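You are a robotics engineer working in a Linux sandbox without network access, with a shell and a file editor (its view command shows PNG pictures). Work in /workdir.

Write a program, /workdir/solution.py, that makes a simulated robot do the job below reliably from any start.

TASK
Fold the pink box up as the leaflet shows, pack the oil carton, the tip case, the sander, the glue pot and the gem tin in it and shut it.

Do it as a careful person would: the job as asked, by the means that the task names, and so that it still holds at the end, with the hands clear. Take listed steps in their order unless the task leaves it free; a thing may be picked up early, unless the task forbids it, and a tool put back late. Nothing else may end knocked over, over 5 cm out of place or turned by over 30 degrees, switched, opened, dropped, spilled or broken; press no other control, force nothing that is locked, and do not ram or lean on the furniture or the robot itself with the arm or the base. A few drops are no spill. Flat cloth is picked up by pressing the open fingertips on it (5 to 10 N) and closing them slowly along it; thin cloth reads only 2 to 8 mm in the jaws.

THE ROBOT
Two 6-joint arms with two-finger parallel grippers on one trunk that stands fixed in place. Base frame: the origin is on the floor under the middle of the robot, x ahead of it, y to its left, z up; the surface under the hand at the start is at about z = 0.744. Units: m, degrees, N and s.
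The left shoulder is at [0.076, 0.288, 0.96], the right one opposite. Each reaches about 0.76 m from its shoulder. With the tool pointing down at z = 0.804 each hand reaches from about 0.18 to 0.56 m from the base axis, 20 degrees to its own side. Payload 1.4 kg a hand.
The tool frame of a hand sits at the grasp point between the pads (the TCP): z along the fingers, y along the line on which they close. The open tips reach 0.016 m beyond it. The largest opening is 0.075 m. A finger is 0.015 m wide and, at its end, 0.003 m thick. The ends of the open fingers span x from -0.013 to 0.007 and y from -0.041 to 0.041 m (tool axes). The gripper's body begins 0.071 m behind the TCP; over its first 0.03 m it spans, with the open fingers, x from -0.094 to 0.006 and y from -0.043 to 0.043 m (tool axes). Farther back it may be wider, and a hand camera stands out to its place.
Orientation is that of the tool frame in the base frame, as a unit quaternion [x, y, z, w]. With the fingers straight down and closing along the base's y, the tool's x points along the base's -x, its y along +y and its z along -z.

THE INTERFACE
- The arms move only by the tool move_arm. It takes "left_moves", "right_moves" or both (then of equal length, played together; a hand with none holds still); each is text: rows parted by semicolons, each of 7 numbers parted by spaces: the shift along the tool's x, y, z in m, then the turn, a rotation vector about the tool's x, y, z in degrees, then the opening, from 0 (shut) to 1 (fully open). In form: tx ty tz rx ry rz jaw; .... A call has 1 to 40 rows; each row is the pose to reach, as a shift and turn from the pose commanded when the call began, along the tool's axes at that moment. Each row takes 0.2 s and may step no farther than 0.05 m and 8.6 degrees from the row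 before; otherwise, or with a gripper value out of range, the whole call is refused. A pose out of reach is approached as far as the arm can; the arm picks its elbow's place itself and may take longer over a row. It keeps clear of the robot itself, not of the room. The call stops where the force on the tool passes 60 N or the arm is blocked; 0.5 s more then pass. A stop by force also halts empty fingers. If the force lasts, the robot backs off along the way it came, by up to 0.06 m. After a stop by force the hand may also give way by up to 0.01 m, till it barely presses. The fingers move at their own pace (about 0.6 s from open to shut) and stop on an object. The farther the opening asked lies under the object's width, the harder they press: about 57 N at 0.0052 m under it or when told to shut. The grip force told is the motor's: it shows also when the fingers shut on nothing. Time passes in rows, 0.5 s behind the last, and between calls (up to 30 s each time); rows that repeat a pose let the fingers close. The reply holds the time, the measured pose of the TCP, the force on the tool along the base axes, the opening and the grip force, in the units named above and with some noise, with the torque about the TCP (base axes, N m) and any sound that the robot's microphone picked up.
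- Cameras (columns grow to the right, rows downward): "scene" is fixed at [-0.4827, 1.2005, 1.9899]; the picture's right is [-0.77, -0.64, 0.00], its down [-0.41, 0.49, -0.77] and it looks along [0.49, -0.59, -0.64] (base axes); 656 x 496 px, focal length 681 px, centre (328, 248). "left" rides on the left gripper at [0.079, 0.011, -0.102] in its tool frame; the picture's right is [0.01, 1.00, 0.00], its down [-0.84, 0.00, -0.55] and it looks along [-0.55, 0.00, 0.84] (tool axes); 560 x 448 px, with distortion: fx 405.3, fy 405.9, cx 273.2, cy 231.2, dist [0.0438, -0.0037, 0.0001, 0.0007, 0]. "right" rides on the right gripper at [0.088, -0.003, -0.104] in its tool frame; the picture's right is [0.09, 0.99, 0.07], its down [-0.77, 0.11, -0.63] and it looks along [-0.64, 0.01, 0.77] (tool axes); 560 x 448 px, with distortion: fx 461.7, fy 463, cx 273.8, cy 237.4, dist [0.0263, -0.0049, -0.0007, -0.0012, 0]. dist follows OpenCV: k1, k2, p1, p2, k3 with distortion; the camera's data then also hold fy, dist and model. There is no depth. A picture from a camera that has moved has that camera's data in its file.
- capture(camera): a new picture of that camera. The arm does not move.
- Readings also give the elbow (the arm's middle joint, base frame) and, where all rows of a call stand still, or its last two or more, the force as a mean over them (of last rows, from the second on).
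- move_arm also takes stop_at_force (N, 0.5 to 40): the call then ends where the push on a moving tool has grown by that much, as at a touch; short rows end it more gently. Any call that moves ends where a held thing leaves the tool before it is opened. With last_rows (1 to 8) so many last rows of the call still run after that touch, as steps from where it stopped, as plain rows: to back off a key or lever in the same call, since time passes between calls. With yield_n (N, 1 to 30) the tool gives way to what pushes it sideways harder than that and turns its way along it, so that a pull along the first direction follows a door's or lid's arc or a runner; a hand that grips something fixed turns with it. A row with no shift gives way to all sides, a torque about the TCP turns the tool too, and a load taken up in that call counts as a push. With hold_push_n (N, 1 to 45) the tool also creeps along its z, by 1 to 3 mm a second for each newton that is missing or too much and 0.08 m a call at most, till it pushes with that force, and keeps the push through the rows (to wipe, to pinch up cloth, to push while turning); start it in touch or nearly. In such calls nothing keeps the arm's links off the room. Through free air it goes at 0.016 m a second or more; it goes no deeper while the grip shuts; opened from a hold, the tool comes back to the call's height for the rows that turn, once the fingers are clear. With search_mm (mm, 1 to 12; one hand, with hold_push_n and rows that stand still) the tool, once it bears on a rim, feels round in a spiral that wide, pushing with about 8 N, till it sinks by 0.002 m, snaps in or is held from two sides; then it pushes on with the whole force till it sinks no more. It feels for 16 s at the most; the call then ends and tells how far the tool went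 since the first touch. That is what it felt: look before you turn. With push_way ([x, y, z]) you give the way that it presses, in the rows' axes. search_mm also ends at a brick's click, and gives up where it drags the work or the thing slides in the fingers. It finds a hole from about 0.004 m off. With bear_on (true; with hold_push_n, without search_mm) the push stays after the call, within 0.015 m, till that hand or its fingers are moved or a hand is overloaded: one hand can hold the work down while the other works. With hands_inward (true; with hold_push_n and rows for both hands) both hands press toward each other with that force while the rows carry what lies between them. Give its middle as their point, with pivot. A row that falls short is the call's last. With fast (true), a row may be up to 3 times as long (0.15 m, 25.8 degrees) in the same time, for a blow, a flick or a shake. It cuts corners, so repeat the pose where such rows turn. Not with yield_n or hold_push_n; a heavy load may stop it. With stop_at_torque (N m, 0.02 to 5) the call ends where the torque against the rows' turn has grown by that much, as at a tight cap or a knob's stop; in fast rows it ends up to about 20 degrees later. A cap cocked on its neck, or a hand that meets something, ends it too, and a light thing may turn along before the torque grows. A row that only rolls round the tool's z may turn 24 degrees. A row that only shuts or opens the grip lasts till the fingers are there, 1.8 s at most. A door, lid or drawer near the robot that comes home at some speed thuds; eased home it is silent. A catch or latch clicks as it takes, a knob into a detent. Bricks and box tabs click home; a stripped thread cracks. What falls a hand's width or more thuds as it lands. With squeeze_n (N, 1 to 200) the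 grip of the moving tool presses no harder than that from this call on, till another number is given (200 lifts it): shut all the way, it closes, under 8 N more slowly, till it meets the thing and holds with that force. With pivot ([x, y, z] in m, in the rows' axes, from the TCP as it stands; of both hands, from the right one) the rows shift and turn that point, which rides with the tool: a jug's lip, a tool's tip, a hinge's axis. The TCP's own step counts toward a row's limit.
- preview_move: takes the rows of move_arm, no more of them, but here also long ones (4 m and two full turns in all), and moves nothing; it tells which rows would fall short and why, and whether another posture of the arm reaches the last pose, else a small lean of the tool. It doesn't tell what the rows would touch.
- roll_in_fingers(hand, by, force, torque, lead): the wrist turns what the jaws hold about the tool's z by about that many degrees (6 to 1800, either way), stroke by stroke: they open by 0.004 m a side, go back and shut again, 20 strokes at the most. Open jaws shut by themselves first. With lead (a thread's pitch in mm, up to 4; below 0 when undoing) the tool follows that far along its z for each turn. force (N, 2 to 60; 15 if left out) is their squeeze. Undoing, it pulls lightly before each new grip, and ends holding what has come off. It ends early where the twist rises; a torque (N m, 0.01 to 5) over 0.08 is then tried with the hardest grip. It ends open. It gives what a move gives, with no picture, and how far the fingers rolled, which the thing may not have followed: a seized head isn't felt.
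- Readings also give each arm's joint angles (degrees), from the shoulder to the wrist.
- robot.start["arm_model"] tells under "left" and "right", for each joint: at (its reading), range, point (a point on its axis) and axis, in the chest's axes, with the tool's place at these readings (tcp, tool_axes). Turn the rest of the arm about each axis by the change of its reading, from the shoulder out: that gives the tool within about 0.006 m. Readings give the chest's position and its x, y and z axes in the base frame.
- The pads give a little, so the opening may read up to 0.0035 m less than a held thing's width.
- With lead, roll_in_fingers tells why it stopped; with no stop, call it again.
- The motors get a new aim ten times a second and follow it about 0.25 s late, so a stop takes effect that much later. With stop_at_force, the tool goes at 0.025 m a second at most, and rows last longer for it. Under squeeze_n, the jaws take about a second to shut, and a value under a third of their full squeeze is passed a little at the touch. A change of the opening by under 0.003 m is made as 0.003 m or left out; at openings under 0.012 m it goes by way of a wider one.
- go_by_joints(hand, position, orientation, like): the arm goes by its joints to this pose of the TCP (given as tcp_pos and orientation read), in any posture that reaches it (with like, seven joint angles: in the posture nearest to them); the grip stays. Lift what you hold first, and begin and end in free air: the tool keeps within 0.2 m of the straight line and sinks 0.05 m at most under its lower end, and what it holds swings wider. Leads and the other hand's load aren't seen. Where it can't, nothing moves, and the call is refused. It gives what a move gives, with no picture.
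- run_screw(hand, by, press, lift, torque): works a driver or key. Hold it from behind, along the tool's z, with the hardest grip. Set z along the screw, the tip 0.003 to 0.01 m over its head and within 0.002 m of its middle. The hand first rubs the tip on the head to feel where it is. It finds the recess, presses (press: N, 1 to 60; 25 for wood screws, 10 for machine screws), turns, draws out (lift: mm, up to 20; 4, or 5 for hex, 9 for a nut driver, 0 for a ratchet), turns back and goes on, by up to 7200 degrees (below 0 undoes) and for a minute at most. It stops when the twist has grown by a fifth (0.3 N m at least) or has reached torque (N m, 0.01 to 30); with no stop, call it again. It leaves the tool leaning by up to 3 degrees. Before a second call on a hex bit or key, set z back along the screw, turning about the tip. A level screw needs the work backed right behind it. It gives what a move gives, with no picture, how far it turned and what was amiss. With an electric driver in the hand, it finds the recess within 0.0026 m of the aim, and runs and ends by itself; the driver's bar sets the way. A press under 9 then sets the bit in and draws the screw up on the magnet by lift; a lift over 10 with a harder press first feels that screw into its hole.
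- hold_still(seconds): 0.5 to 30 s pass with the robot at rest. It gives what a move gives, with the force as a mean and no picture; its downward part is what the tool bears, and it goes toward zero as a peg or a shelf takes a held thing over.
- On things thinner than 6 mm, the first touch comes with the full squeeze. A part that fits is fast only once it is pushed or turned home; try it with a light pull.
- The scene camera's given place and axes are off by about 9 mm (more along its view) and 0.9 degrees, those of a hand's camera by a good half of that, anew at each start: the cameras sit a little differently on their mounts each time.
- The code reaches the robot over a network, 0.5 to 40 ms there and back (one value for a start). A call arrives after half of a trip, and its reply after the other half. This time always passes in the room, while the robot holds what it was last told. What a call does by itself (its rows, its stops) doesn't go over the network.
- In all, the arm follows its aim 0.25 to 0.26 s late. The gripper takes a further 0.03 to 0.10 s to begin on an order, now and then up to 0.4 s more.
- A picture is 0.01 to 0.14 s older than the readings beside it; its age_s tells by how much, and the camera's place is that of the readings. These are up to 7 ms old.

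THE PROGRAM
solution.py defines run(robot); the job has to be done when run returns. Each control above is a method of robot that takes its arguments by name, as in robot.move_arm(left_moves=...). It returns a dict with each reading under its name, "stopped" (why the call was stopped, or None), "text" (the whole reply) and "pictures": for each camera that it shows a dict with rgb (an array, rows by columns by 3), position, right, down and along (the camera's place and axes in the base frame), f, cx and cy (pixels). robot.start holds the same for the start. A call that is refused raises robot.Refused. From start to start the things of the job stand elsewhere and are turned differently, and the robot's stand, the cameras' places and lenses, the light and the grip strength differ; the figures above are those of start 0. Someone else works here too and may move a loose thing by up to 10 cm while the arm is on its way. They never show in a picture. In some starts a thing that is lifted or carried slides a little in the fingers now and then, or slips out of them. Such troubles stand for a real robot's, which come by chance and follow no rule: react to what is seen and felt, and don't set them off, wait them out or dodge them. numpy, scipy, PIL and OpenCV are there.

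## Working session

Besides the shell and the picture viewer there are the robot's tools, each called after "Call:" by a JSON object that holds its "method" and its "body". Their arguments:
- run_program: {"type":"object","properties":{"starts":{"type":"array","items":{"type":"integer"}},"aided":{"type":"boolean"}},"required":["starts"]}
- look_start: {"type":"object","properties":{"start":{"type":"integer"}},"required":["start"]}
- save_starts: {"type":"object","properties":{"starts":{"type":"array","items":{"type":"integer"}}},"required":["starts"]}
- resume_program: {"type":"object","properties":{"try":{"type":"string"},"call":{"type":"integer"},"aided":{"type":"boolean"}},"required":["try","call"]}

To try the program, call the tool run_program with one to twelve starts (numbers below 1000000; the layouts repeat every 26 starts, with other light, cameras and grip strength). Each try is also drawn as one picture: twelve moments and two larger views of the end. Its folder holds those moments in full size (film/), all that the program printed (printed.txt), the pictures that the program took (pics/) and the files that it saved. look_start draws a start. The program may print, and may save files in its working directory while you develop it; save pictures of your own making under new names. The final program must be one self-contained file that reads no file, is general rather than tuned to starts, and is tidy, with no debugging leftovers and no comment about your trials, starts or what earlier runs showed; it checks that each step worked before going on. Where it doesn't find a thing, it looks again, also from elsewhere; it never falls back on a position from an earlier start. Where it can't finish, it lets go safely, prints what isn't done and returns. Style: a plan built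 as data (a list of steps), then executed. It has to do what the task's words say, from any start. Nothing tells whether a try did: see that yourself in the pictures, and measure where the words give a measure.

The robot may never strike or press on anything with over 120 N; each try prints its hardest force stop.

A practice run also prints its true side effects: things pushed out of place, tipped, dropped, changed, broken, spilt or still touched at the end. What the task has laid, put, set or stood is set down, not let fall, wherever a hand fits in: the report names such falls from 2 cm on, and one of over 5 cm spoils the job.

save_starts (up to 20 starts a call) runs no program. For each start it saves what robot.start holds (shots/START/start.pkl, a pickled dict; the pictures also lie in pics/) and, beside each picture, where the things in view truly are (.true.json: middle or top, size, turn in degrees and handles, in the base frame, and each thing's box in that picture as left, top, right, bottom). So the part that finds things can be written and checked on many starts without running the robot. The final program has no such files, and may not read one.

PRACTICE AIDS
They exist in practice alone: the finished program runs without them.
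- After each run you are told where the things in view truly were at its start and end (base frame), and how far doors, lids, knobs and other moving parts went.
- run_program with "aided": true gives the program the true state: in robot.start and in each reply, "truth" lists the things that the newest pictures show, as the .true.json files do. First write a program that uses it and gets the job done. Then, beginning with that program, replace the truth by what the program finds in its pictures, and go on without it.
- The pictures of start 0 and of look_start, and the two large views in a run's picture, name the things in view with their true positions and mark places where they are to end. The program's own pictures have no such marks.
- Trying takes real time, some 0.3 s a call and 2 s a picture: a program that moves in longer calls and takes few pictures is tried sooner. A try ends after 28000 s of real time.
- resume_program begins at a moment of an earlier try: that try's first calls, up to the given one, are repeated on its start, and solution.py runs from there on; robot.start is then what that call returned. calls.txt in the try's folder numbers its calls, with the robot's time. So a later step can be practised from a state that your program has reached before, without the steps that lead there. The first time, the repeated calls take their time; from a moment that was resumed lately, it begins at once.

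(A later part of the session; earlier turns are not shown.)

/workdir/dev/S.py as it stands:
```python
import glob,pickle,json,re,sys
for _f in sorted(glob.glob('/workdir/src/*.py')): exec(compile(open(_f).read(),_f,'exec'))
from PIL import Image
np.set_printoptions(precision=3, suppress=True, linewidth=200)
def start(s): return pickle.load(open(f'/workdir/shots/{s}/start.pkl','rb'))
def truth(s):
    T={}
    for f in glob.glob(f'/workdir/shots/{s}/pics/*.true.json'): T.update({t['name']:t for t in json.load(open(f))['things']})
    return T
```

```bash
cd /workdir; cat dev/h.py; cat dev/V.py; cat dev/mk.py; cat dev/sum.sh; ls runs | tail -30; cat tmp/g6.py
```

```text
# ---------------- dev harness ----------------
import builtins, pickle, time, base64, zlib, traceback
np.set_printoptions(precision=4, suppress=True, linewidth=200)
_f=open('log.txt','w')
def print(*a): builtins.print(*a,file=_f,flush=True)
def S(a,k=1,d=0): return ','.join(('%.'+str(d)+'f')%(x*k) for x in np.ravel(a))
SH={'left side':'LS','right side':'RS','left front ear':'LFE','right front ear':'RFE','left back ear':'LBE','right back ear':'RBE','front wall':'FW','wall top':'WT','inner wall':'IW','back wall':'BW','lid':'LID','left wing':'LW','right wing':'RW','flap':'FL'}
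def tname(n): return n.replace('pink box ','').replace('lid wing','wing').replace('lid flap','flap')
class D: patch=''; rej=0; previews=[]; brief=False; state=None; stop=None; verbose=(); snap=(); step=None; job=None; log=[]; states={}; then=None; tries=None
def plain(o):
    if type(o).__name__ in ('Box','Block','Aim','Good'): return ('@',type(o).__name__,{k:plain(getattr(o,k)) for k in o.__dataclass_fields__})
    if isinstance(o,dict): return {k:plain(v) for k,v in o.items()}
    return o.copy() if isinstance(o,(np.ndarray,set,list)) else o
def fancy(o):
    if isinstance(o,tuple) and len(o)==3 and isinstance(o[0],str) and o[0]=='@': return globals()[o[1]](**fancy(o[2]))
    if isinstance(o,dict): return {k:fancy(v) for k,v in o.items()}
    return o.copy() if isinstance(o,(np.ndarray,set,list)) else o
def getstate(j): return {n:{k:plain(v) for k,v in vars(o).items() if k not in ('rig','eyes','planner','robot','reply','arm','random')} for n,o in dict(j=j,rig=j.rig,eyes=j.eyes,planner=j.planner).items()}
def setstate(j,s):
    for n,o in dict(j=j,rig=j.rig,eyes=j.eyes,planner=j.planner).items(): vars(o).update(fancy(s[n]))
    for h in HANDS: j.rig.arm[h].shift=j.eyes.known[j.eyes.errors(h)][12:15]
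class Spy:
    keys=['t','chest position','chest axes']+[h+'_'+k for h in HANDS for k in 'tcp_pos,orientation,contact_force,ft_torque,gripper_width,grip_force,joint angles,elbow'.split(',')]
    def __init__(s,robot): s.r=robot; s.start=dict(robot.start); s.Refused=robot.Refused; s.last=robot.start; s.T={}; s.n=0; s.when={}; s.moved=0; s.see(robot.start)
    def see(s,r):
        for t in r.get('truth',[]): s.T[tname(t['name'])]=t; s.when[tname(t['name'])]=s.n
    def fresh(s,k): return s.when.get(k,-1)>=s.moved
    def __getattr__(s,n):
        def f(**kw):
            s.n+=1; r=getattr(s.r,n)(**kw)
            if n in ('move_arm','hold_still','go_by_joints'): s.moved=s.n
            s.see(r)
            if n=='capture': D.log.append(dict(n=s.n,h=kw['camera'],pic={k:v for k,v in r['pictures'][kw['camera']].items() if k!='rgb'},truth=r.get('truth'),read={k:v for k,v in s.last.items() if k not in('pictures','truth')},state=getstate(D.job),step=D.step))
            elif n!='preview_move':
                s.last=r
                ex=[l for l in r['text'].split('\n') if l.split(':')[0] not in s.keys and 'joints allow' not in l and 'stops so far' not in l and 'mean force' not in l]
                if ex: print('  !!',s.n,*[e[:110] for e in ex])
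            else: D.rej+='fall short' in r['text']; D.previews.append((dict(D.job.rig.sent),kw,r['text']))
            return r
        return f
def wrapm(cls,name):
    def deco(g):
        f=getattr(cls,name); setattr(cls,name,lambda *a,**k: g(f,*a,**k)); return g
    return deco
SEEN={}
def tangles(sp,est=None):
    out=[]
    for k,a in SH.items():
        t=sp.T[k]['now'] if sp.fresh(k) else None; e=est[k] if est else None
        old=SEEN.get((k,est is None),(0,0))
        if (t is not None and abs(t-old[0])>2.5) or (est and abs(e-old[1])>2.5):
            SEEN[k,est is None]=(old[0] if t is None else t,e); out.append(a+'='+('%.0f/'%e if est else '')+('?' if t is None else '%.0f'%t))
    return ' '.join(out)
@wrapm(Job,'adopt')
def _(f,j,box,share):
    sp=j.rig.robot; t=sp.T.get('pink box'); d=''
    if t and sp.fresh('pink box'): d='d %s,%.1f'%(S(box.origin-t['centre'],1000),wrap(box.turn-t['yaw']-90))+(' tilt%d'%t['tilt'] if t['tilt']>1 else '')
    print('  %s v%d %.2f (%s,%.0f)'%(traceback.extract_stack()[-3].name,len(D.log),share,S(box.origin[:2],1000),box.turn),d,tangles(sp,box.angles)); return f(j,box,share)
@wrapm(Job,'choose')
def _(f,p,boxes,strokes):
    r=f(p,boxes,strokes); D.costs.append(r[0]); return r
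D.costs=[]
@wrapm(Job,'stand')
def _(f,j,draft,*a):
    D.costs=[]; D.rej=0; t=time.process_time(); D.move=getattr(draft,'__qualname__','front').split('.')[0]; print(' >',D.move,'#%d'%j.rig.robot.n); r=f(j,draft,*a); print('  .stand',list(r[2] or '-')[0],S(D.costs[:24],1,1).replace('inf','-'),'rej%d'%D.rej,'%.0fs'%(time.process_time()-t)); return r
D.move=None
@wrapm(Job,'shift')
def _(f,j,goal): print('  shift to',S(goal.origin[:2],1000),'%.0f'%goal.turn); m=D.move; D.move='shift'; f(j,goal); D.move=m
@wrapm(Rig,'move')
def _(f,rig,aims,*a,**k):
    if D.move not in D.verbose: return f(rig,aims,*a,**k)
    W={h:w if isinstance(w,list) else [w] for h,w in aims.items()}; box=D.job.box; B=rot(Z,box.turn); sp=rig.robot
    for i in range(max(map(len,W.values()))):
        f(rig,{h:w[min(i,len(w)-1)] for h,w in W.items()},*a,**k)
        for c in D.snap: sp.capture(camera=list(W)[0] if c=='hand' else c)
        if D.brief: print('    ',S((rig.where(list(W)[0])-rig.aim[list(W)[0]].about(TIP).at)@B,1000),tangles(sp),'\\'); continue
        print('    %d'%sp.n,*['%s %s e%s g%.1f'%(h[0],S((rig.aim[h].about(TIP).at-box.origin)@B,1000),S((rig.where(h,rig.aim[h].point)-rig.aim[h].at)@B,1000),rig.gap(h)*1000) for h in W],tangles(sp))
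@wrapm(Rig,'travel')
def _(f,rig,route,aims):
    f(rig,route,aims)
    for h in aims:
        e=rig.where(h)-rig.aim[h].about(TIP).at
        if np.linalg.norm(e)>0.012: print('  off',h,S(e,1000))
_sight=sight
def sight(j,views):
    seen=_sight(j,views); sp=j.rig.robot; o=[]
    for k,g in seen.items():
        t=sp.T.get(k); b=sp.T.get('pink box')
        o.append(k[:3]+(' %s,%.0f'%(S((g.origin-t['centre'])[:2],1000),0 if g.round else wrap(g.turn-t['yaw'],180)) if t and sp.fresh(k) else ' ('+S(g.origin[:2],1000)+')'))
        if floor_at(j,g.origin)==j.planner.table+CARD: o.append('IN '+S(((g.origin-j.box.origin)@rot(Z,j.box.turn))[:2],1000))
    print('  sight v%d'%len(D.log),*o); return seen
@wrapm(Job,'expect')
def _(f,j,hand,*a):
    if not .0018<j.rig.gap(hand)<.0025: print('    gap %.1f'%(j.rig.gap(hand)*1000),'\\')
    f(j,hand,*a)
@wrapm(Rig,'gap')
def _(f,rig,hand):
    if traceback.extract_stack(limit=3)[0].name=='crimp_tab': print('    gap %.1f'%(f(rig,hand)*1000))
    return f(rig,hand)
@wrapm(Rig,'settle')
def _(f,rig,hand,aims,*a):
    r=f(rig,hand,aims,*a); print('    settle',S(r[-1].at-aims[-1].at,1000),'e',S(rig.where(hand,aims[-1].point)-aims[-1].at,1000),'\\'); return r
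def mark(j): D.states[j.rig.robot.n]=getstate(j)
@wrapm(Job,'look')
def _(f,j,*a,**k): f(j,*a,**k); mark(j)
def run(robot):
    sp=Spy(robot)
    if D.state:
        n,st,start=pickle.loads(zlib.decompress(base64.b85decode(D.state))); sp.n=n; now=sp.start; sp.start=start
    j=D.job=Job(sp)
    if D.state: j.rig.reply=now; setstate(j,st); exec(D.patch)
    try:
        for step in PLAN:
            if step.subject==D.stop: break
            if step.subject in j.achieved: continue
            D.step=step.subject; mark(j); print('==',step.subject,'#%d t%.0f cpu%.0f'%(sp.n,sp.last['t'],time.process_time()))
            if not carry_out(j,replace(step,tries=D.tries or step.tries)): print('GAVE UP',step.subject); j.let_go(); D.then=None; break
        mark(j); print('== end #%d t%.0f cpu%.0f'%(sp.n,sp.last['t'],time.process_time()))
        if D.then: D.then(j); mark(j); print('== then #%d'%sp.n)
    except Exception: print(traceback.format_exc()[-700:])
    start={k:({c:{a:b for a,b in p.items() if a!='rgb'} for c,p in v.items()} if k=='pictures' else v) for k,v in sp.start.items() if k!='truth'}
    pickle.dump(dict(previews=D.previews,log=D.log,states=D.states,start=start),open('log.pkl','wb'))
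exec(open('/workdir/dev/S.py').read()); import time,os
_h=open('/workdir/dev/h.py').read(); exec(_h[_h.index('def S('):_h.index('class Spy')])
class Replay:
    def __init__(s,run):
        run=glob.glob('/workdir/runs/'+run)[0]; P=pickle.load(open(run+'/log.pkl','rb')); s.L,s.start,s.states=P['log'],P['start'],P['states']; s.job=Job(s); s.eyes=s.job.eyes
        s.files={c:sorted((f for f in glob.glob(run+'/pics/*_%s.png'%c) if '/000_' not in f),key=lambda f:int(os.path.basename(f).split('_')[0])) for c in Eyes.CAMERAS}
        for c in Eyes.CAMERAS:
            E=[e for e in s.L if e['h']==c]
            for e,f in zip(E[::-1],s.files[c][::-1]) if len(s.files[c])>=len(E) else zip(E,s.files[c]): e['file']=f
    def capture(s,camera): return {'pictures':{camera:{**s.e['pic'],'rgb':np.array(Image.open(s.e['file']).convert('RGB'))}}}
    def view(s,i,state=None): s.e=s.L[i]; setstate(s.job,state or s.e['state']); s.job.rig.reply=s.e['read']; return s.eyes.take(s.e['h'])
    def after(s,i): return s.states.get(s.L[i-1]['n']) or (s.L[i]['state'] if i<len(s.L) else s.states[max(s.states)])
    def true(s,i):
        T={}
        for e in s.L[:i]: T.update({tname(t['name']):t for t in e['truth'] or []})
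        return T
def overlay(v,box):
    im=v.rgb.copy(); im[v.free==0]=im[v.free==0]//2+np.array([0,40,0],np.uint8)
    for n,flat,nr in v.edges(box):
        at=v.pixels(box.place(n,flat)); m=v.nearest_edge(at,nr,3)
        for a,e in zip(at,m): cv2.circle(im,tuple(np.round(a).astype(int)),1,(0,0,255) if abs(e)<1.6 else (255,255,0),-1)
    return im
def mont(ims,cols,sc=1,out='/workdir/tmp/a.png',size=(560,448)):
    ims=[cv2.resize(i,(int(size[0]*sc),int(size[1]*sc)),interpolation=cv2.INTER_AREA) for i in ims]; ims+=[0*ims[0]]*(-len(ims)%cols)
    if os.path.exists(out): os.remove(out)
    Image.fromarray(np.vstack([np.hstack(ims[i:i+cols]) for i in range(0,len(ims),cols)])).save(out)
if sys.argv[0].endswith('V.py'):   # V.py RUN cols scale idx... (raw pictures; 'oN' = overlay of the three views before N)
    R=Replay(sys.argv[1]); ims=[]
    for a in sys.argv[4:]:
        if a[0]=='o':
            n=int(a[1:]); V=[R.view(i,R.after(n)) for i in range(n-3,n)]; ims+=[overlay(v,R.job.box) for v in V[:2]]
        else:
            for i in eval('range(%s)'%a.replace(':',',')) if ':' in a else [int(a)]:
                v=R.view(i); im=v.rgb.copy()
                if v.camera=='scene': x,y=v.pixels(R.job.box.origin+0.05*Z).astype(int); im=cv2.resize(im[y-80:y+80,x-100:x+100],(560,448),interpolation=cv2.INTER_CUBIC)
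                cv2.putText(im,'%d #%d'%(i,R.L[i]['n']),(5,25),0,.8,(255,0,0),2); ims.append(im)
    mont(ims,int(sys.argv[2]),float(sys.argv[3]))
"""python3 dev/mk.py [RUN:CALL] ['python settings' | file.py]..."""
import sys,glob,pickle,zlib,base64,re,os
os.chdir('/workdir'); s=''.join(open(f).read() for f in sorted(glob.glob('src/*.py')))
if sys.argv[1:]!=['final']:
    s+=open('dev/h.py').read()
    for a in sys.argv[1:]:
        if re.fullmatch(r'\w+:\d+',a):
            r,n=a.split(':'); L=pickle.load(open('runs/%s/log.pkl'%r,'rb'))
            if int(n) not in L['states']: sys.exit(str(list(L['states'])))
            s+='D.state=%r\n'%base64.b85encode(zlib.compress(pickle.dumps((int(n),L['states'][int(n)],L['start']))))
        else: s+=(open(a).read() if a.endswith('.py') else a)+'\n'
open('solution.py','w').write(s); compile(s,'solution.py','exec')
cd /workdir; date; for R in runs/$1*; do echo "## $R"; grep -E '^==|^[a-zA-Z]|!!' $R/log.txt | sed -E 's/^== ([a-z ]+) #([0-9]+) t([0-9]+).*/\1#\2/' | sed -E 's/left /L/; s/right /R/; s/front /F/; s/back /B/' | cut -c1-75 | uniq -c | sed -E 's/^ +1 //; s/^ +//' | tr '\n' ';' | cut -c1-${2:-1100}; echo; done
091_start5
092_start0
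093_start0
094_start17
095_start17
096_start17
097_start27
097_start28
097_start30
097_start32
097_start33
097_start43
097_start44
097_start45
097_start46
097_start50
098_start33
099_start28
100_start32
101_start32
102_start28
103_start28
104_start28
105_start28
106_start28
107_start28
108_start28
109_start28
110_start28
111_start28
exec(open('/workdir/dev/V.py').read())
R=Replay('097_start27'); ims=[]
for i,name in ((208,'oil carton'),(225,'tip case'),(230,'tip case')):
    v=R.view(i); sh=CUBOIDS[name][2](*v.logs.transpose(2,0,1))*v.free
    ims.append(cv2.applyColorMap(np.uint8(np.clip(sh/0.4,0,1)*255),cv2.COLORMAP_TURBO)[...,::-1].copy())
ims+=[R.view(i).rgb for i in (230,233,194)]
mont(ims,3,0.8)
```

```bash
cd /workdir; sed -n '/^== flap/,/^== oil/p;/^== lid/,$p' runs/097_start30/log.txt | cut -c1-170; echo; sed -n '/^== lid/,$p' runs/097_start43/log.txt | cut -c1-170; for s in 46 50; do sed -n '/^== lid/,$p' runs/097_start$s/log.txt | cut -c1-170; done
```

```text
== flap #582 t941 cpu78
 > roll_tab #582
  shift to 420,160 -30
  look v199 0.80 (420,161,-30) d -9,1,3,0.0 
  .stand right -,1.6,5.1,4.8,3.2,-,1.5,-,-,0.6,0.2,0.8,-,1.0,0.0,-,0.5 rej0 8s
  glance v202 0.83 (419,161,-30) d -11,1,3,0.3 
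  look v205 0.83 (420,161,-29) d -10,1,3,0.2 BW=37/? FL=66/66
== oil carton #616 t997 cpu88
== lid #763 t1186 cpu120
 > tuck_draft #763
  shift to 340,140 80
  look v252 0.85 (338,141,80) d -9,-1,3,-0.1 LBE=91/92 BW=34/? LW=97/95
  .stand right -,-,-,3.4,-,-,-,3.0,-,-,-,-,-,-,-,3.3,-,-,-,-,-,-,-,- rej2 7s
  look v255 0.82 (333,98,87) d -9,-2,3,-0.1 BW=42/? LID=38/35 RW=88/92 FL=69/66
 > tuck_draft #791
  .stand right -,0.6 rej0 0s
  look v258 0.87 (332,89,86) d -9,-4,3,0.1 LBE=88/? BW=49/? LID=51/48 LW=100/95 FL=67/66
 > tuck_draft #801
  .stand right -,0.0 rej0 0s
  look v261 0.88 (329,84,87) d -9,-1,3,0.7 RBE=90/? LW=97/95 RW=93/92
 > tuck_draft #811
  .stand right -,0.0 rej0 0s
  look v264 0.90 (325,79,87) d -9,-1,3,0.1 RBE=87/?
 > tuck_draft #821
  .stand right -,0.0 rej0 0s
  look v267 0.90 (321,75,88) d -9,-1,3,0.9 
 > tuck_draft #831
  .stand right -,0.0 rej0 0s
  look v270 0.89 (315,71,88) d -9,-1,3,0.1 LID=51/51
 > tuck_draft #841
  .stand right -,0.0 rej0 0s
  look v273 0.87 (313,67,89) d -8,1,3,0.0 BW=54/?
GAVE UP lid
== end #857 t1399 cpu134

== lid #740 t1167 cpu94
 > tuck_draft #740
  shift to 380,100 60
  look v264 0.78 (384,98,59) d -9,0,0,0.5 LID=42/46 FL=68/66
  .stand right -,-,-,0.2,0.2,0.9,-,0.1,0.1,-,0.3 rej0 3s
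  look v267 0.86 (381,95,60) d -9,1,0,-0.4 LBE=99/90 BW=84/87 LID=89/86 LW=104/93 FL=88/91
  look v270 0.85 (379,93,60) d -9,1,0,-0.1 BW=87/87
  look v273 0.88 (377,92,60) d -10,2,0,-0.4 BW=84/87 RW=97/101
  look v276 0.88 (376,90,59) d -9,2,0,-0.6 
  look v279 0.89 (376,90,60) d -9,2,1,-0.4 LID=96/92 RW=97/98 FL=88/87
== end #836 t1276 cpu101
== lid #662 t1033 cpu97
 > tuck_draft #662
  shift to 380,100 60
  look v225 0.85 (380,98,59) d -5,-2,2,-0.6 BW=41/? RW=94/95
  .stand right -,-,-,0.4,0.2,0.7,-,0.1,0.0,-,0.5 rej0 3s
  look v228 0.85 (378,95,59) d -5,-2,2,-0.9 LBE=95/89 BW=85/87 LID=92/90 FL=88/89
  look v231 0.85 (378,96,60) d -5,-1,2,-0.5 LID=99/94 FL=88/86
== end #696 t1089 cpu102
== lid #647 t1020 cpu76
 > tuck_draft #647
  shift to 420,80 80
  look v231 0.90 (414,83,80) d -11,-3,3,-1.2 LBE=91/91 RBE=91/? LW=97/93
  .stand right -,-,-,1.9,-,-,-,1.9,-,2.2,-,2.7,-,1.9,-,2.5,-,-,-,3.9,-,-,-,- rej0 8s
  look v234 0.91 (409,71,82) d -10,-4,3,-1.0 LBE=95/89 BW=88/87 LID=91/92 LW=102/93 FL=88/87
== end #677 t1079 cpu85
```

```bash
cd /workdir; python3 dev/V.py 097_start30 4 0.7 249 250 251 252 253 254 258 260; grep -E '^ *(77[0-9]|78[0-9]|79[0-9]|80[0-9])\b' runs/097_start30/calls.txt | cut -c1-110 | grep -v -E 'capture|preview'; ls runs/097_start30 runs/097_start30/film
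```

```text
773 1196.1 s move_arm
774 1198.8 s move_arm
775 1202.8 s move_arm
776 1205.7 s move_arm
778 1209.8 s move_arm
783 1215.5 s move_arm
784 1224.1 s move_arm
785 1232.6 s move_arm
786 1234.7 s move_arm
788 1238.1 s move_arm
793 1243.1 s move_arm
794 1251.7 s move_arm
795 1260.4 s move_arm
796 1262.5 s move_arm
798 1266.0 s move_arm
803 1270.1 s move_arm
804 1278.7 s move_arm
805 1287.3 s move_arm
806 1289.5 s move_arm
808 1291.7 s move_arm
runs/097_start30:
calls.txt
film
film.png
log.pkl
log.txt
pics
printed.txt
solution.py

runs/097_start30/film:
00_0s.png
01_131s.png
02_388s.png
03_557s.png
04_710s.png
05_859s.png
06_1000s.png
07_1072s.png
08_1130s.png
09_1187s.png
10_1317s.png
11_1399s.png
```

View /workdir/tmp/a.png

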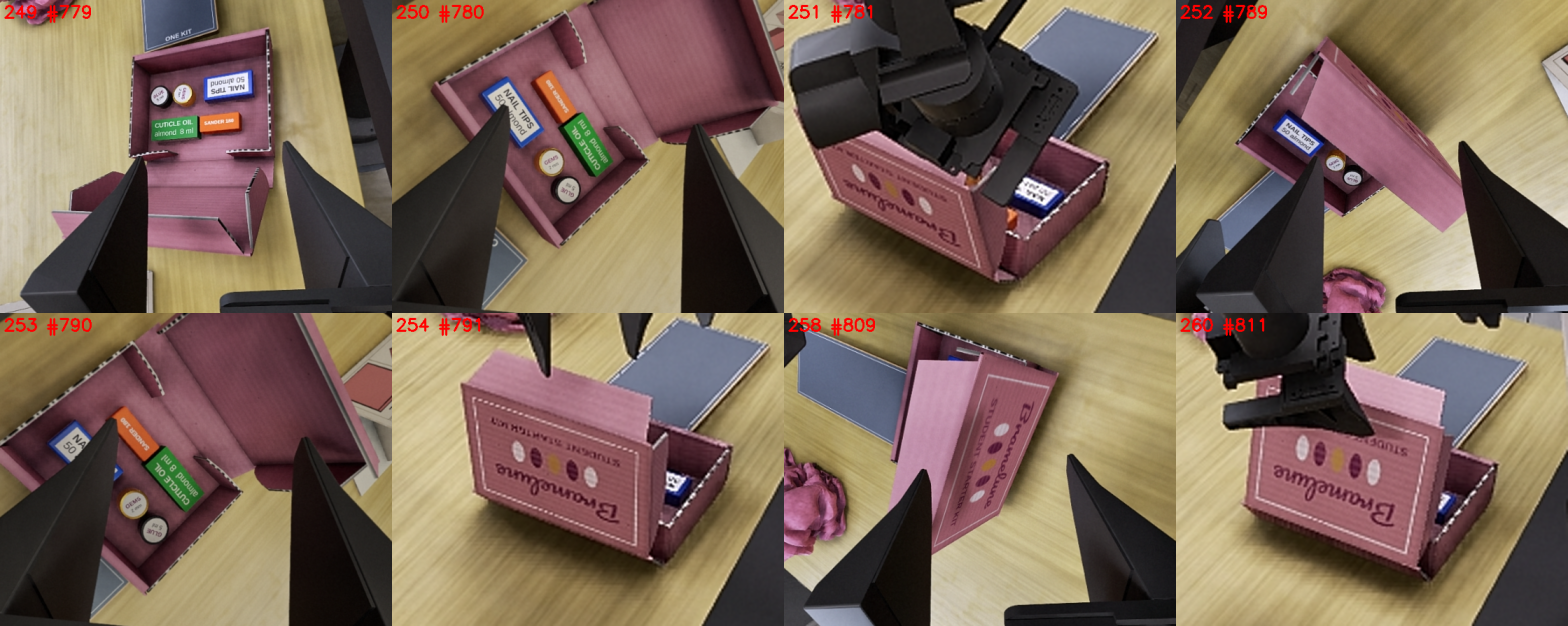

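```bash
cd /workdir; python3 dev/mk.py 097_start30:781 'D.tries=2; D.verbose=("tuck_draft",); D.snap=("scene","hand")'
```

```text
(no output)
```

Call:
{"method": "resume_program", "body": {"try": "097_start30", "call": 781, "aided": true}}

```text
start 30: the program ran to its end; ended at 1296 s after 150 calls; force stops 0; side effects: none; picture: runs/112_start30/film.png
truly, at the start (base frame, m): pink box middle [0.387, 0.178, 0.734], turned -101.0 degrees; oil carton middle [0.349, -0.235, 0.75], turned -8.0 degrees; pink box inside top [0.388, 0.178, 0.736], turned -101.0 degrees; tip case middle [0.342, -0.169, 0.75], turned -158.0 degrees; sander middle [0.351, -0.109, 0.751], turned -19.0 degrees; glue pot middle [0.385, -0.033, 0.75], turned 23.0 degrees; gem tin middle [0.33, -0.059, 0.751], turned -121.0 degrees; pink box right side middle [0.364, 0.06, 0.734], turned to 0.0 degrees (shut 90.0, open 0.0); pink box right front ear middle [0.263, 0.079, 0.734], turned to -0.0 degrees (shut 90.0, open 0.0); pink box front wall middle [0.288, 0.197, 0.734], turned to -0.0 degrees (shut 90.0, open 0.0); pink box right back ear middle [0.462, 0.041, 0.734], turned to 0.0 degrees (shut 90.0, open 0.0); pink box wall top middle [0.261, 0.203, 0.734], turned to -0.0 degrees (shut 90.0, open 0.0); pink box inner wall middle [0.234, 0.208, 0.734], turned to 0.0 degrees (shut 90.0, open 0.0); pink box back wall middle [0.486, 0.159, 0.734], turned to -0.0 degrees (shut 90.0, open 0.0); kit goods board middle [0.358, -0.118, 0.737], turned 176.0 degrees; pink box left side middle [0.41, 0.296, 0.734], turned to 0.0 degrees (shut 90.0, open 0.0)
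truly, at the end (base frame, m): pink box middle [0.342, 0.093, 0.734], turned -5.0 degrees; oil carton middle [0.387, 0.119, 0.744], turned 176.0 degrees; pink box inside top [0.342, 0.094, 0.736], turned -5.0 degrees; tip case middle [0.301, 0.072, 0.744], turned -4.0 degrees; sander middle [0.318, 0.122, 0.745], turned 176.0 degrees; glue pot middle [0.409, 0.063, 0.744], turned -160.0 degrees; gem tin middle [0.369, 0.069, 0.745], turned 75.0 degrees; pink box lid flap middle [0.347, 0.157, 0.917], turned to 65.5 degrees (shut 90.0, open 0.0); pink box lid middle [0.35, 0.188, 0.842], turned to 49.0 degrees (shut 90.0, open 0.0); pink box left lid wing middle [0.258, 0.177, 0.842], turned to 95.1 degrees (shut 90.0, open 0.0); pink box wall top middle [0.335, 0.019, 0.782], turned to 87.4 degrees (shut 90.0, open 0.0); pink box right lid wing middle [0.439, 0.161, 0.842], turned to 91.8 degrees (shut 90.0, open 0.0); pink box left front ear middle [0.268, 0.025, 0.758], turned to 89.6 degrees (shut 90.0, open 0.0); pink box inner wall middle [0.336, 0.023, 0.759], turned to 91.7 degrees (shut 90.0, open 0.0); pink box front wall middle [0.335, 0.016, 0.758], turned to 89.4 degrees (shut 90.0, open 0.0); pink box left back ear middle [0.279, 0.172, 0.758], turned to 89.3 degrees (shut 90.0, open 0.0)
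truly, parts that move: pink box right side turns from 90 (shut) to 0 (open) degrees: 0 at the start, 0 to 142.1 on the way, 89.3 at the end; pink box right front ear turns from 90 (shut) to 0 (open) degrees: -0 at the start, -16.9 to 172 on the way, 89.6 at the end; pink box front wall turns from 90 (shut) to 0 (open) degrees: -0 at the start, -0.9 to 91.4 on the way, 89.4 at the end; pink box right back ear turns from 90 (shut) to 0 (open) degrees: 0 at the start, -16.9 to 172 on the way, 97.4 at the end; pink box wall top turns from 90 (shut) to 0 (open) degrees: -0 at the start, -0 to 97.4 on the way, 87.4 at the end; pink box inner wall turns from 90 (shut) to 0 (open) degrees: 0 at the start, 0 to 100.1 on the way, 91.7 at the end; pink box back wall turns from 90 (shut) to 0 (open) degrees: -0 at the start, -1 to 90.8 on the way, 50.5 at the end; pink box left side turns from 90 (shut) to 0 (open) degrees: 0 at the start, 0 to 139.6 on the way, 90.2 at the end
```

```bash
cd /workdir; cut -c1-150 runs/112_start30/log.txt; python3 dev/V.py 112_start30 5 0.55 4 6 8 10 12 16 18 22 26 30 47 51 53 57 59 61 63 67 69 73
```

```text
== lid #781 t1210 cpu1
 > tuck_draft #781
  .stand right -,3.3,-,3.7,-,-,-,3.3,-,-,-,-,-,-,-,3.6,-,-,-,-,-,-,-,- rej2 5s
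    792 r -122,0,75 e-0,-1,0 g0.0 l 168,0,34 e-2,2,-3 g0.0 LFE=90 RFE=90 LBE=92 FW=89 WT=87 IW=92 BW=35 LID=34 LW=95
    795 r -91,0,25 e-0,0,-1 g0.0 l 140,-0,45 e-0,-0,2 g0.0 
    798 r -80,0,25 e-0,-1,-1 g0.0 l 130,-0,49 e-1,0,1 g0.0 
    801 r -80,0,25 e-0,-0,-1 g0.0 l 91,-0,68 e-2,3,-1 g0.0 RBE=97 BW=68 LID=38
    804 r -80,0,25 e-0,-0,-1 g0.0 l 71,0,69 e-2,3,-2 g0.0 BW=86 LID=44
    807 r -80,0,25 e-2,-0,-3 g0.0 l 56,0,63 e2,0,-3 g0.0 LBE=96 BW=91 LID=66 FL=65
    810 r -116,0,60 e-2,2,-1 g0.0 l 56,0,63 e-1,1,-1 g0.0 LID=60
    813 r -65,0,143 e-1,1,-2 g45.4 l 56,0,63 e-0,3,-4 g0.0 LBE=92 BW=61 LID=40 RW=92
    816 r -53,0,113 e-1,-0,-1 g45.4 l 56,0,63 e0,3,-5 g0.0 
    819 r -61,0,96 e-0,-1,0 g45.4 l 56,0,63 e0,3,-6 g0.0 
    822 r -61,0,96 e-0,-1,0 g45.4 l 92,0,70 e-1,1,-2 g0.0 BW=46 LID=36
    825 r -61,0,96 e-0,-1,0 g45.4 l 94,0,36 e-1,1,-2 g0.0 
    828 r -51,-0,92 e-0,0,-2 g45.4 l 84,-0,36 e-1,0,-0 g0.0 
    831 r -42,0,88 e17,-3,1 g45.4 l 84,-0,36 e-8,6,2 g0.0 LS=90
    834 r -35,0,86 e27,-4,1 g45.4 l 84,-0,36 e-13,9,5 g0.0 
    837 r -41,-0,60 e28,-4,11 g45.4 l 84,-0,36 e-14,9,5 g0.0 
    840 r -46,-0,61 e8,-1,-1 g54.4 l 84,-0,36 e-8,4,2 g0.0 
    843 r -57,0,61 e-3,1,-5 g75.0 l 84,-0,36 e-2,0,1 g0.0 
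    846 r -58,-0,49 e-8,3,-11 g75.0 l 94,0,36 e-1,0,-2 g0.0 
    849 r -66,0,105 e-1,0,-0 g75.0 l 122,0,75 e-0,1,1 g0.0 
  look v43 0.82 (334,96,86) d -9,-2,3,0.4 LS=90/90 RS=90/? LFE=90/90 RFE=90/? LBE=91/92 RBE=96/? FW=90/? WT=90/87 IW=90/92 BW=46/? LID=37/36 LW=98/95 
 > tuck_draft #854
  .stand right -,0.4 rej0 1s
    859 r -122,-0,75 e-1,0,-4 g0.0 l 158,0,54 e-1,1,-1 g0.0 
    862 r -92,-0,25 e-0,0,-2 g0.0 l 128,0,58 e0,1,1 g0.0 
    865 r -80,-0,25 e-0,-0,-1 g0.0 l 118,0,59 e-1,2,-0 g0.0 
    868 r -80,-0,25 e4,-2,2 g0.0 l 91,0,68 e-2,1,-0 g0.0 BW=69
    871 r -80,-0,25 e4,-2,1 g0.0 l 71,0,69 e-2,1,-2 g0.0 BW=85 LID=43
    874 r -80,-0,25 e3,-2,1 g0.0 l 56,0,63 e1,1,-4 g0.0 BW=91 LID=61
    877 r -116,-0,60 e0,2,-0 g0.0 l 56,0,63 e1,1,-3 g0.0 
    880 r -65,-0,143 e-1,0,-1 g44.7 l 56,0,63 e1,1,-3 g0.0 RS=89
    883 r -53,-0,113 e-1,0,-2 g44.7 l 56,0,63 e1,1,-3 g0.0 
    886 r -61,-0,96 e1,-0,2 g44.7 l 56,0,63 e0,2,-3 g0.0 LID=65
    889 r -61,-0,96 e1,-0,2 g44.7 l 92,0,70 e0,3,-2 g0.0 
    892 r -61,-0,96 e1,-0,2 g44.7 l 94,0,36 e0,2,-1 g0.0 
    895 r -51,-0,92 e-1,0,1 g44.7 l 84,0,36 e-0,2,-1 g0.0 
    898 r -42,-0,88 e3,-1,2 g44.7 l 84,0,36 e-2,2,0 g0.0 FL=81
    901 r -35,0,86 e1,-1,4 g44.9 l 84,0,36 e-1,1,-0 g0.0 BW=85 LID=72 FL=86
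    904 r -41,-0,60 e6,-0,1 g44.9 l 84,0,36 e-1,1,-0 g0.0 LBE=90 LID=83 FL=103
    907 r -46,-0,61 e9,-2,2 g55.0 l 84,0,36 e-1,1,-0 g0.0 FL=92
    910 r -57,-0,61 e7,-3,2 g75.0 l 84,0,36 e-1,1,-0 g0.0 
    913 r -58,-0,49 e1,-1,-3 g75.0 l 94,0,36 e-1,1,-1 g0.0 BW=89 LID=89
    916 r -66,0,105 e2,-1,0 g75.0 l 122,0,75 e-2,0,0 g0.0 BW=83 LID=65 FL=66
  look v86 0.88 (333,93,86) d -9,-0,3,0.6 RS=90/89 LBE=90/89 RBE=92/? FW=90/89 BW=51/50 LID=49/49 RW=92/92
GAVE UP lid
    926 l 138,57,209 e-0,0,1 g75.0 r -45,66,212 e0,-0,1 g75.0 LID=49
    929 l 175,53,256 e0,-0,-2 g75.0 r -72,52,263 e-1,1,-0 g75.0 
== end #931 t1296 cpu10
```

View /workdir/tmp/a.png

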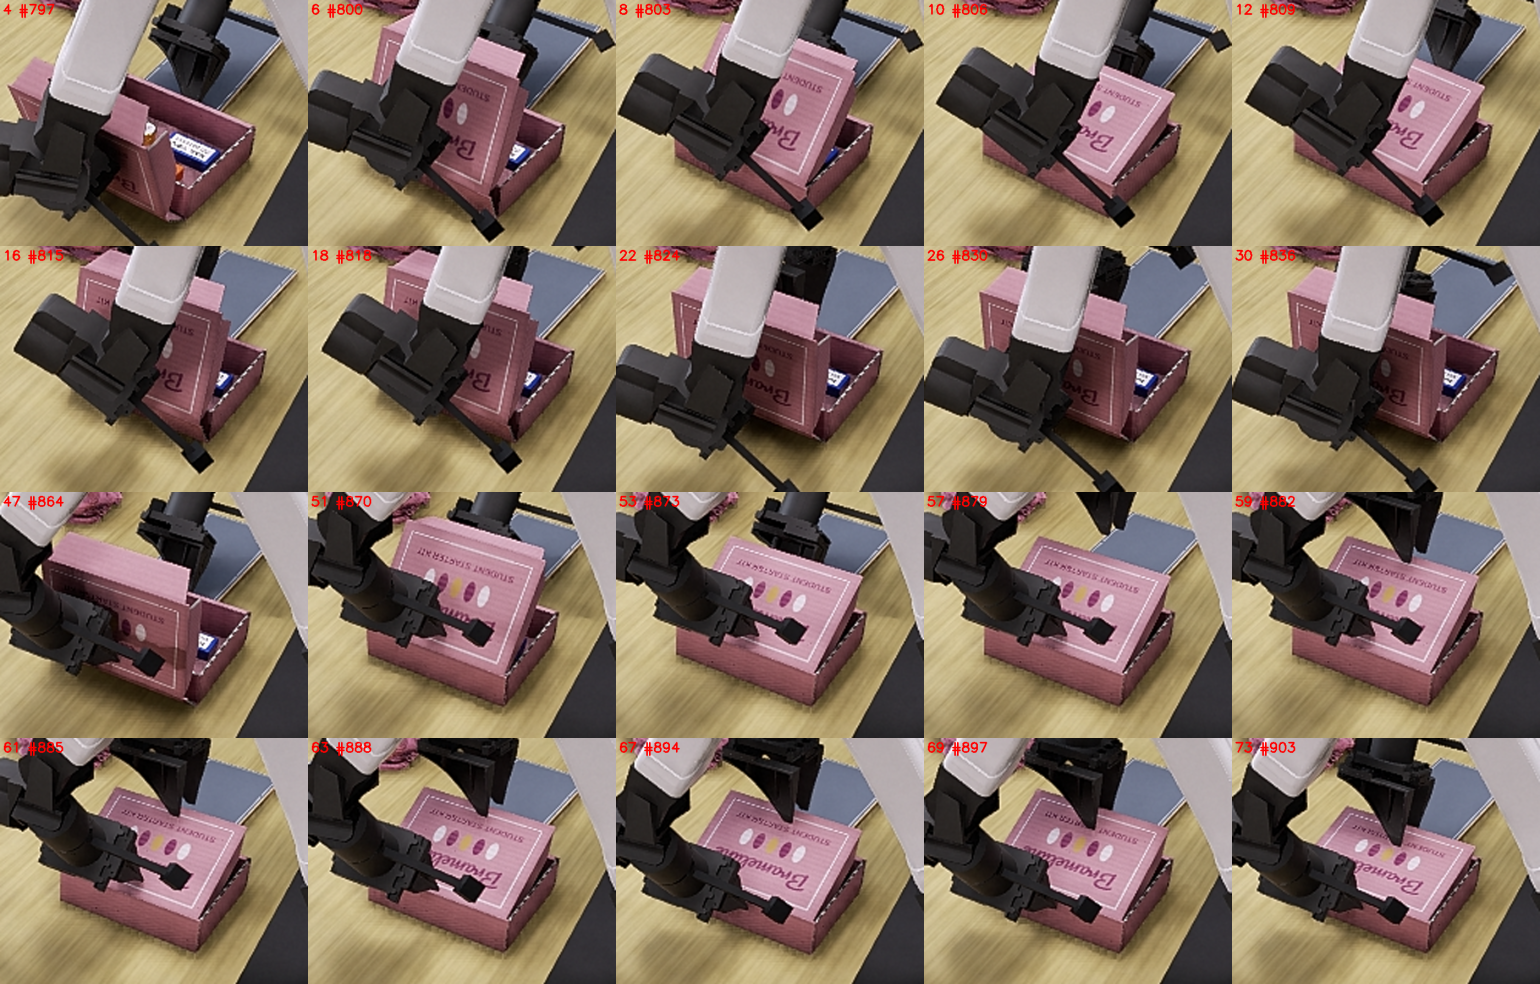

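```bash
cd /workdir; python3 dev/V.py 112_start30 4 0.7 70 72 74 76 78 80 79 82
```

```text
(no output)
```

View /workdir/tmp/a.png

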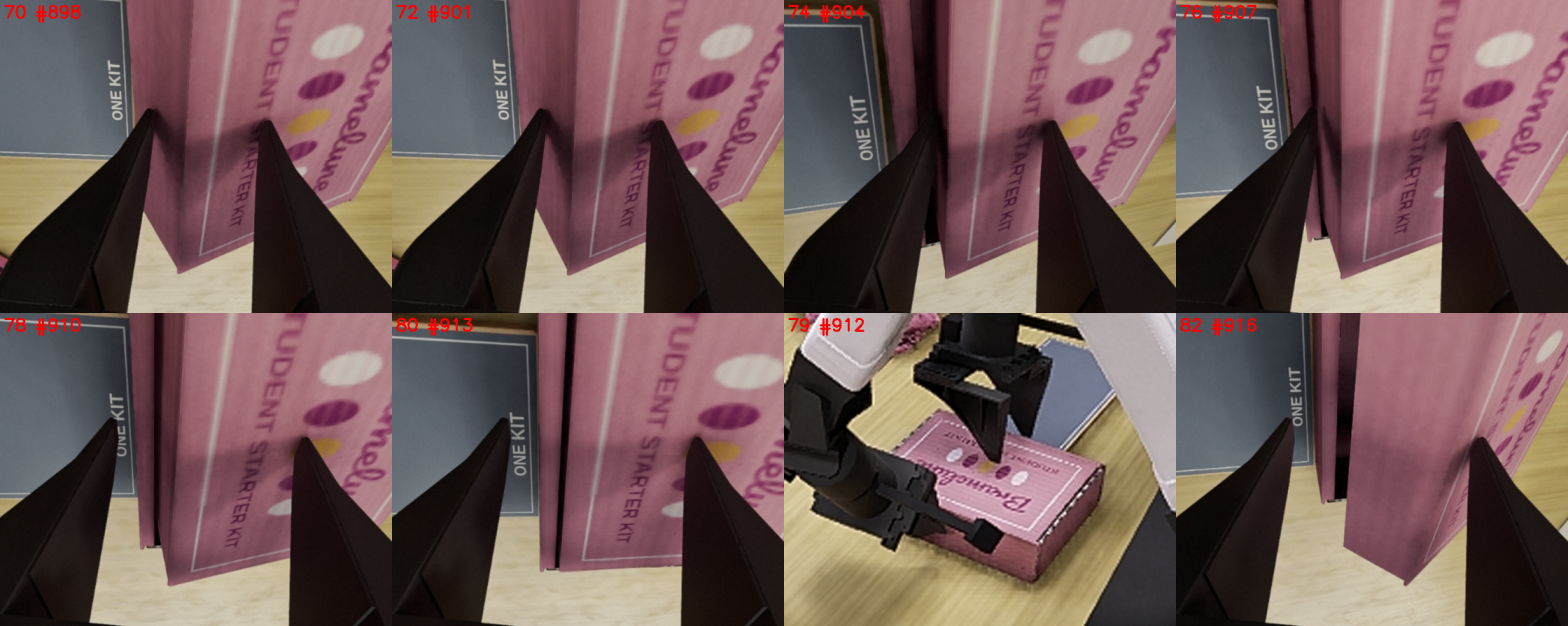

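```bash
cd /workdir; sed -n '/^def crease_lid/,$p' src/k_fold.py; sed -n 1,60p src/d_box.py
```

```text
def crease_lid(job):
    """Take a wing by its edge and bend the lid with it, so that the lid stays upright."""
    def draft(box, hand):
        states = [(55, 40), (55, 65), (52, 88), (50, 48), (50, 48), (50, 48)]
        boxes = [box] * 3 + [box.folded({"back wall": wall, "lid": lid}) for wall, lid in states]
        grip = Grip(hand + " wing", [(u, SIGN[hand] * 105, 0) for u in (215, 235, 195)], -90 * SIGN[hand], touches=("lid",))
        return boxes, [gripping(hand, boxes, grip, [0.6] * 2 + [0] * 5 + [0.4] * 2),
                       clamping(OTHER[hand], boxes, front_grip(OTHER[hand]), 8)]

    with job.holding(draft, (0.37, 0.1, 0)) as (hand, way, _):
        job.rig.move({hand: way[:3]}, rows=4)
        job.expect(hand, 0.001, 0.0035, "the fingers missed the wing")
        job.rig.move({hand: way[3:6]}, 0.06, 4)
        job.rig.wait(4)
        job.rig.move({hand: way[6:]}, rows=3)
    job.box = job.box.folded({"back wall": 49, "lid": 44})


def fold_back(job, name):
    if job.box.angles[name] < 25:
        raise_back(job)
        job.look(name, "lid")
    if job.box.angles[name] >= 25:
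        crease_lid(job)
        job.look(name, "lid")
    return job.box.angles[name] + job.box.angles["lid"] > 78


def fold_flap(job, name):
    roll_tab(job, name, 115, (0.39, 0.1, 5), (-40, 0))
    job.look(*BACK, name)
    return job.box.angles[name] > 45


def mirrored(outline):
    return [(u, -v) for u, v in outline[::-1]]


def make_panels():
    """The blank's panels: parent, a point of the crease, the way out from it, and the outline.

    Flat coordinates: u toward the lid, v to the left, from the middle of the floor."""
    across = {
        "floor": (None, 0, 1, [(76.7, 96.5), (-76.5, 96.5)]),
        "front wall": ("floor", -76.5, -1, [(-76.5, 96.5), (-124.5, 96.5)]),
        "wall top": ("front wall", -124.5, -1, [(-124.5, 94.5), (-131.2, 94.5)]),
        "inner wall": ("wall top", -131.2, -1, [(-131.2, 94), (-179, 92), (-179, 70), (-182, 68),
                                                (-182, 39), (-179, 37)]),
        "back wall": ("floor", 76.7, 1, [(125, 96.5), (76.7, 96.5)]),
        "lid": ("back wall", 125, 1, [(268, 93), (125, 93)]),
        "flap": ("lid", 268, 1, [(306, 75.5), (268, 86)]),
    }
    panels = {name: (parent, u * X, way * X, half + mirrored(half))
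              for name, (parent, u, way, half) in across.items()}
    paired = {
        "side": ("floor", 96.5 * Y, Y, [(73.3, 96.5), (73.3, 145), (-73.3, 145), (-73.3, 96.5)]),
        "front ear": ("side", -73.3 * X, -X, [(-73.3, 99.5), (-73.3, 143), (-116, 143), (-134, 133), (-134, 99.5)]),
        "back ear": ("side", 73.3 * X, X, [(128, 99.5), (128, 132.5), (110, 143), (73.3, 143), (73.3, 99.5)]),
        "wing": ("lid", 93 * Y, Y, [(260, 93), (244, 131.5), (174, 131.5), (150, 119.5), (135, 107), (130, 93)]),
    }
    for hand, sign in SIGN.items():
        flip = np.array([1, sign, 1])
        for name, (parent, crease, way, outline) in paired.items():
            panels[f"{hand} {name}"] = (f"{hand} {parent}" if parent in paired else parent, crease * flip,
                                        way * flip, outline if sign > 0 else mirrored(outline))
    return {name: Panel(parent, crease / 1000, way, np.pad(outline, ((0, 0), (0, 1))) / 1000)
            for name, (parent, crease, way, outline) in panels.items()}


@dataclass
class Panel:
    parent: str
    crease: np.ndarray
    way: np.ndarray
    outline: np.ndarray

    @cached_property
    def hinge(self):
        return np.cross(self.way, Z)

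    @cached_property
    def border(self):
        """Points along the outline, and the way out of the panel at each."""
        points, ways = [], []
        for a, b in zip(self.outline, np.roll(self.outline, -1, 0)):
            count = int(np.linalg.norm(b - a) / 0.005)
            points += [a + (b - a) * (k + 0.5) / count for k in range(count)]
            ways += [unit(np.cross(b - a, Z))] * count
        return np.array(points), np.array(ways)


def cut_edges(name):
```

```bash
cd /workdir; ls tmp | tr '\n' ' ' | cut -c1-900; echo; grep -l -i 'click' runs/*/log.txt | wc -l; for f in runs/*/log.txt; do sed -n '/^== lid/,$p' $f | grep -i -E 'click|sound|thud' | sed "s|^|$f|"; done | head
```

```text
a.png a.txt a1.png b.png b.txt c.png c1.py c2.py c3.py cal0.pkl cal10.pkl cal15.pkl cal21.pkl cl.py d1.py dry.txt e.py e1.py e2.py ed.py f1.py f2.py f3.py g1.py g2.py g3.py g4.py g5.py g6.py hand.py lay.py leaf.png log.txt o1.py o2.py o3.py o4.py p1.py p2.py p3.py p4.py pad.py pv.pkl pv.py pw.pkl pw.py q.py scenes0.png scenes1.png scenes2.png summ.py t.py t1.py top.py v1.py v2.py v3.py v4.py w1.py w2.py w3.py w4.py w5.py w6.py w7.py w8.py w9.py x1.py 

21
```

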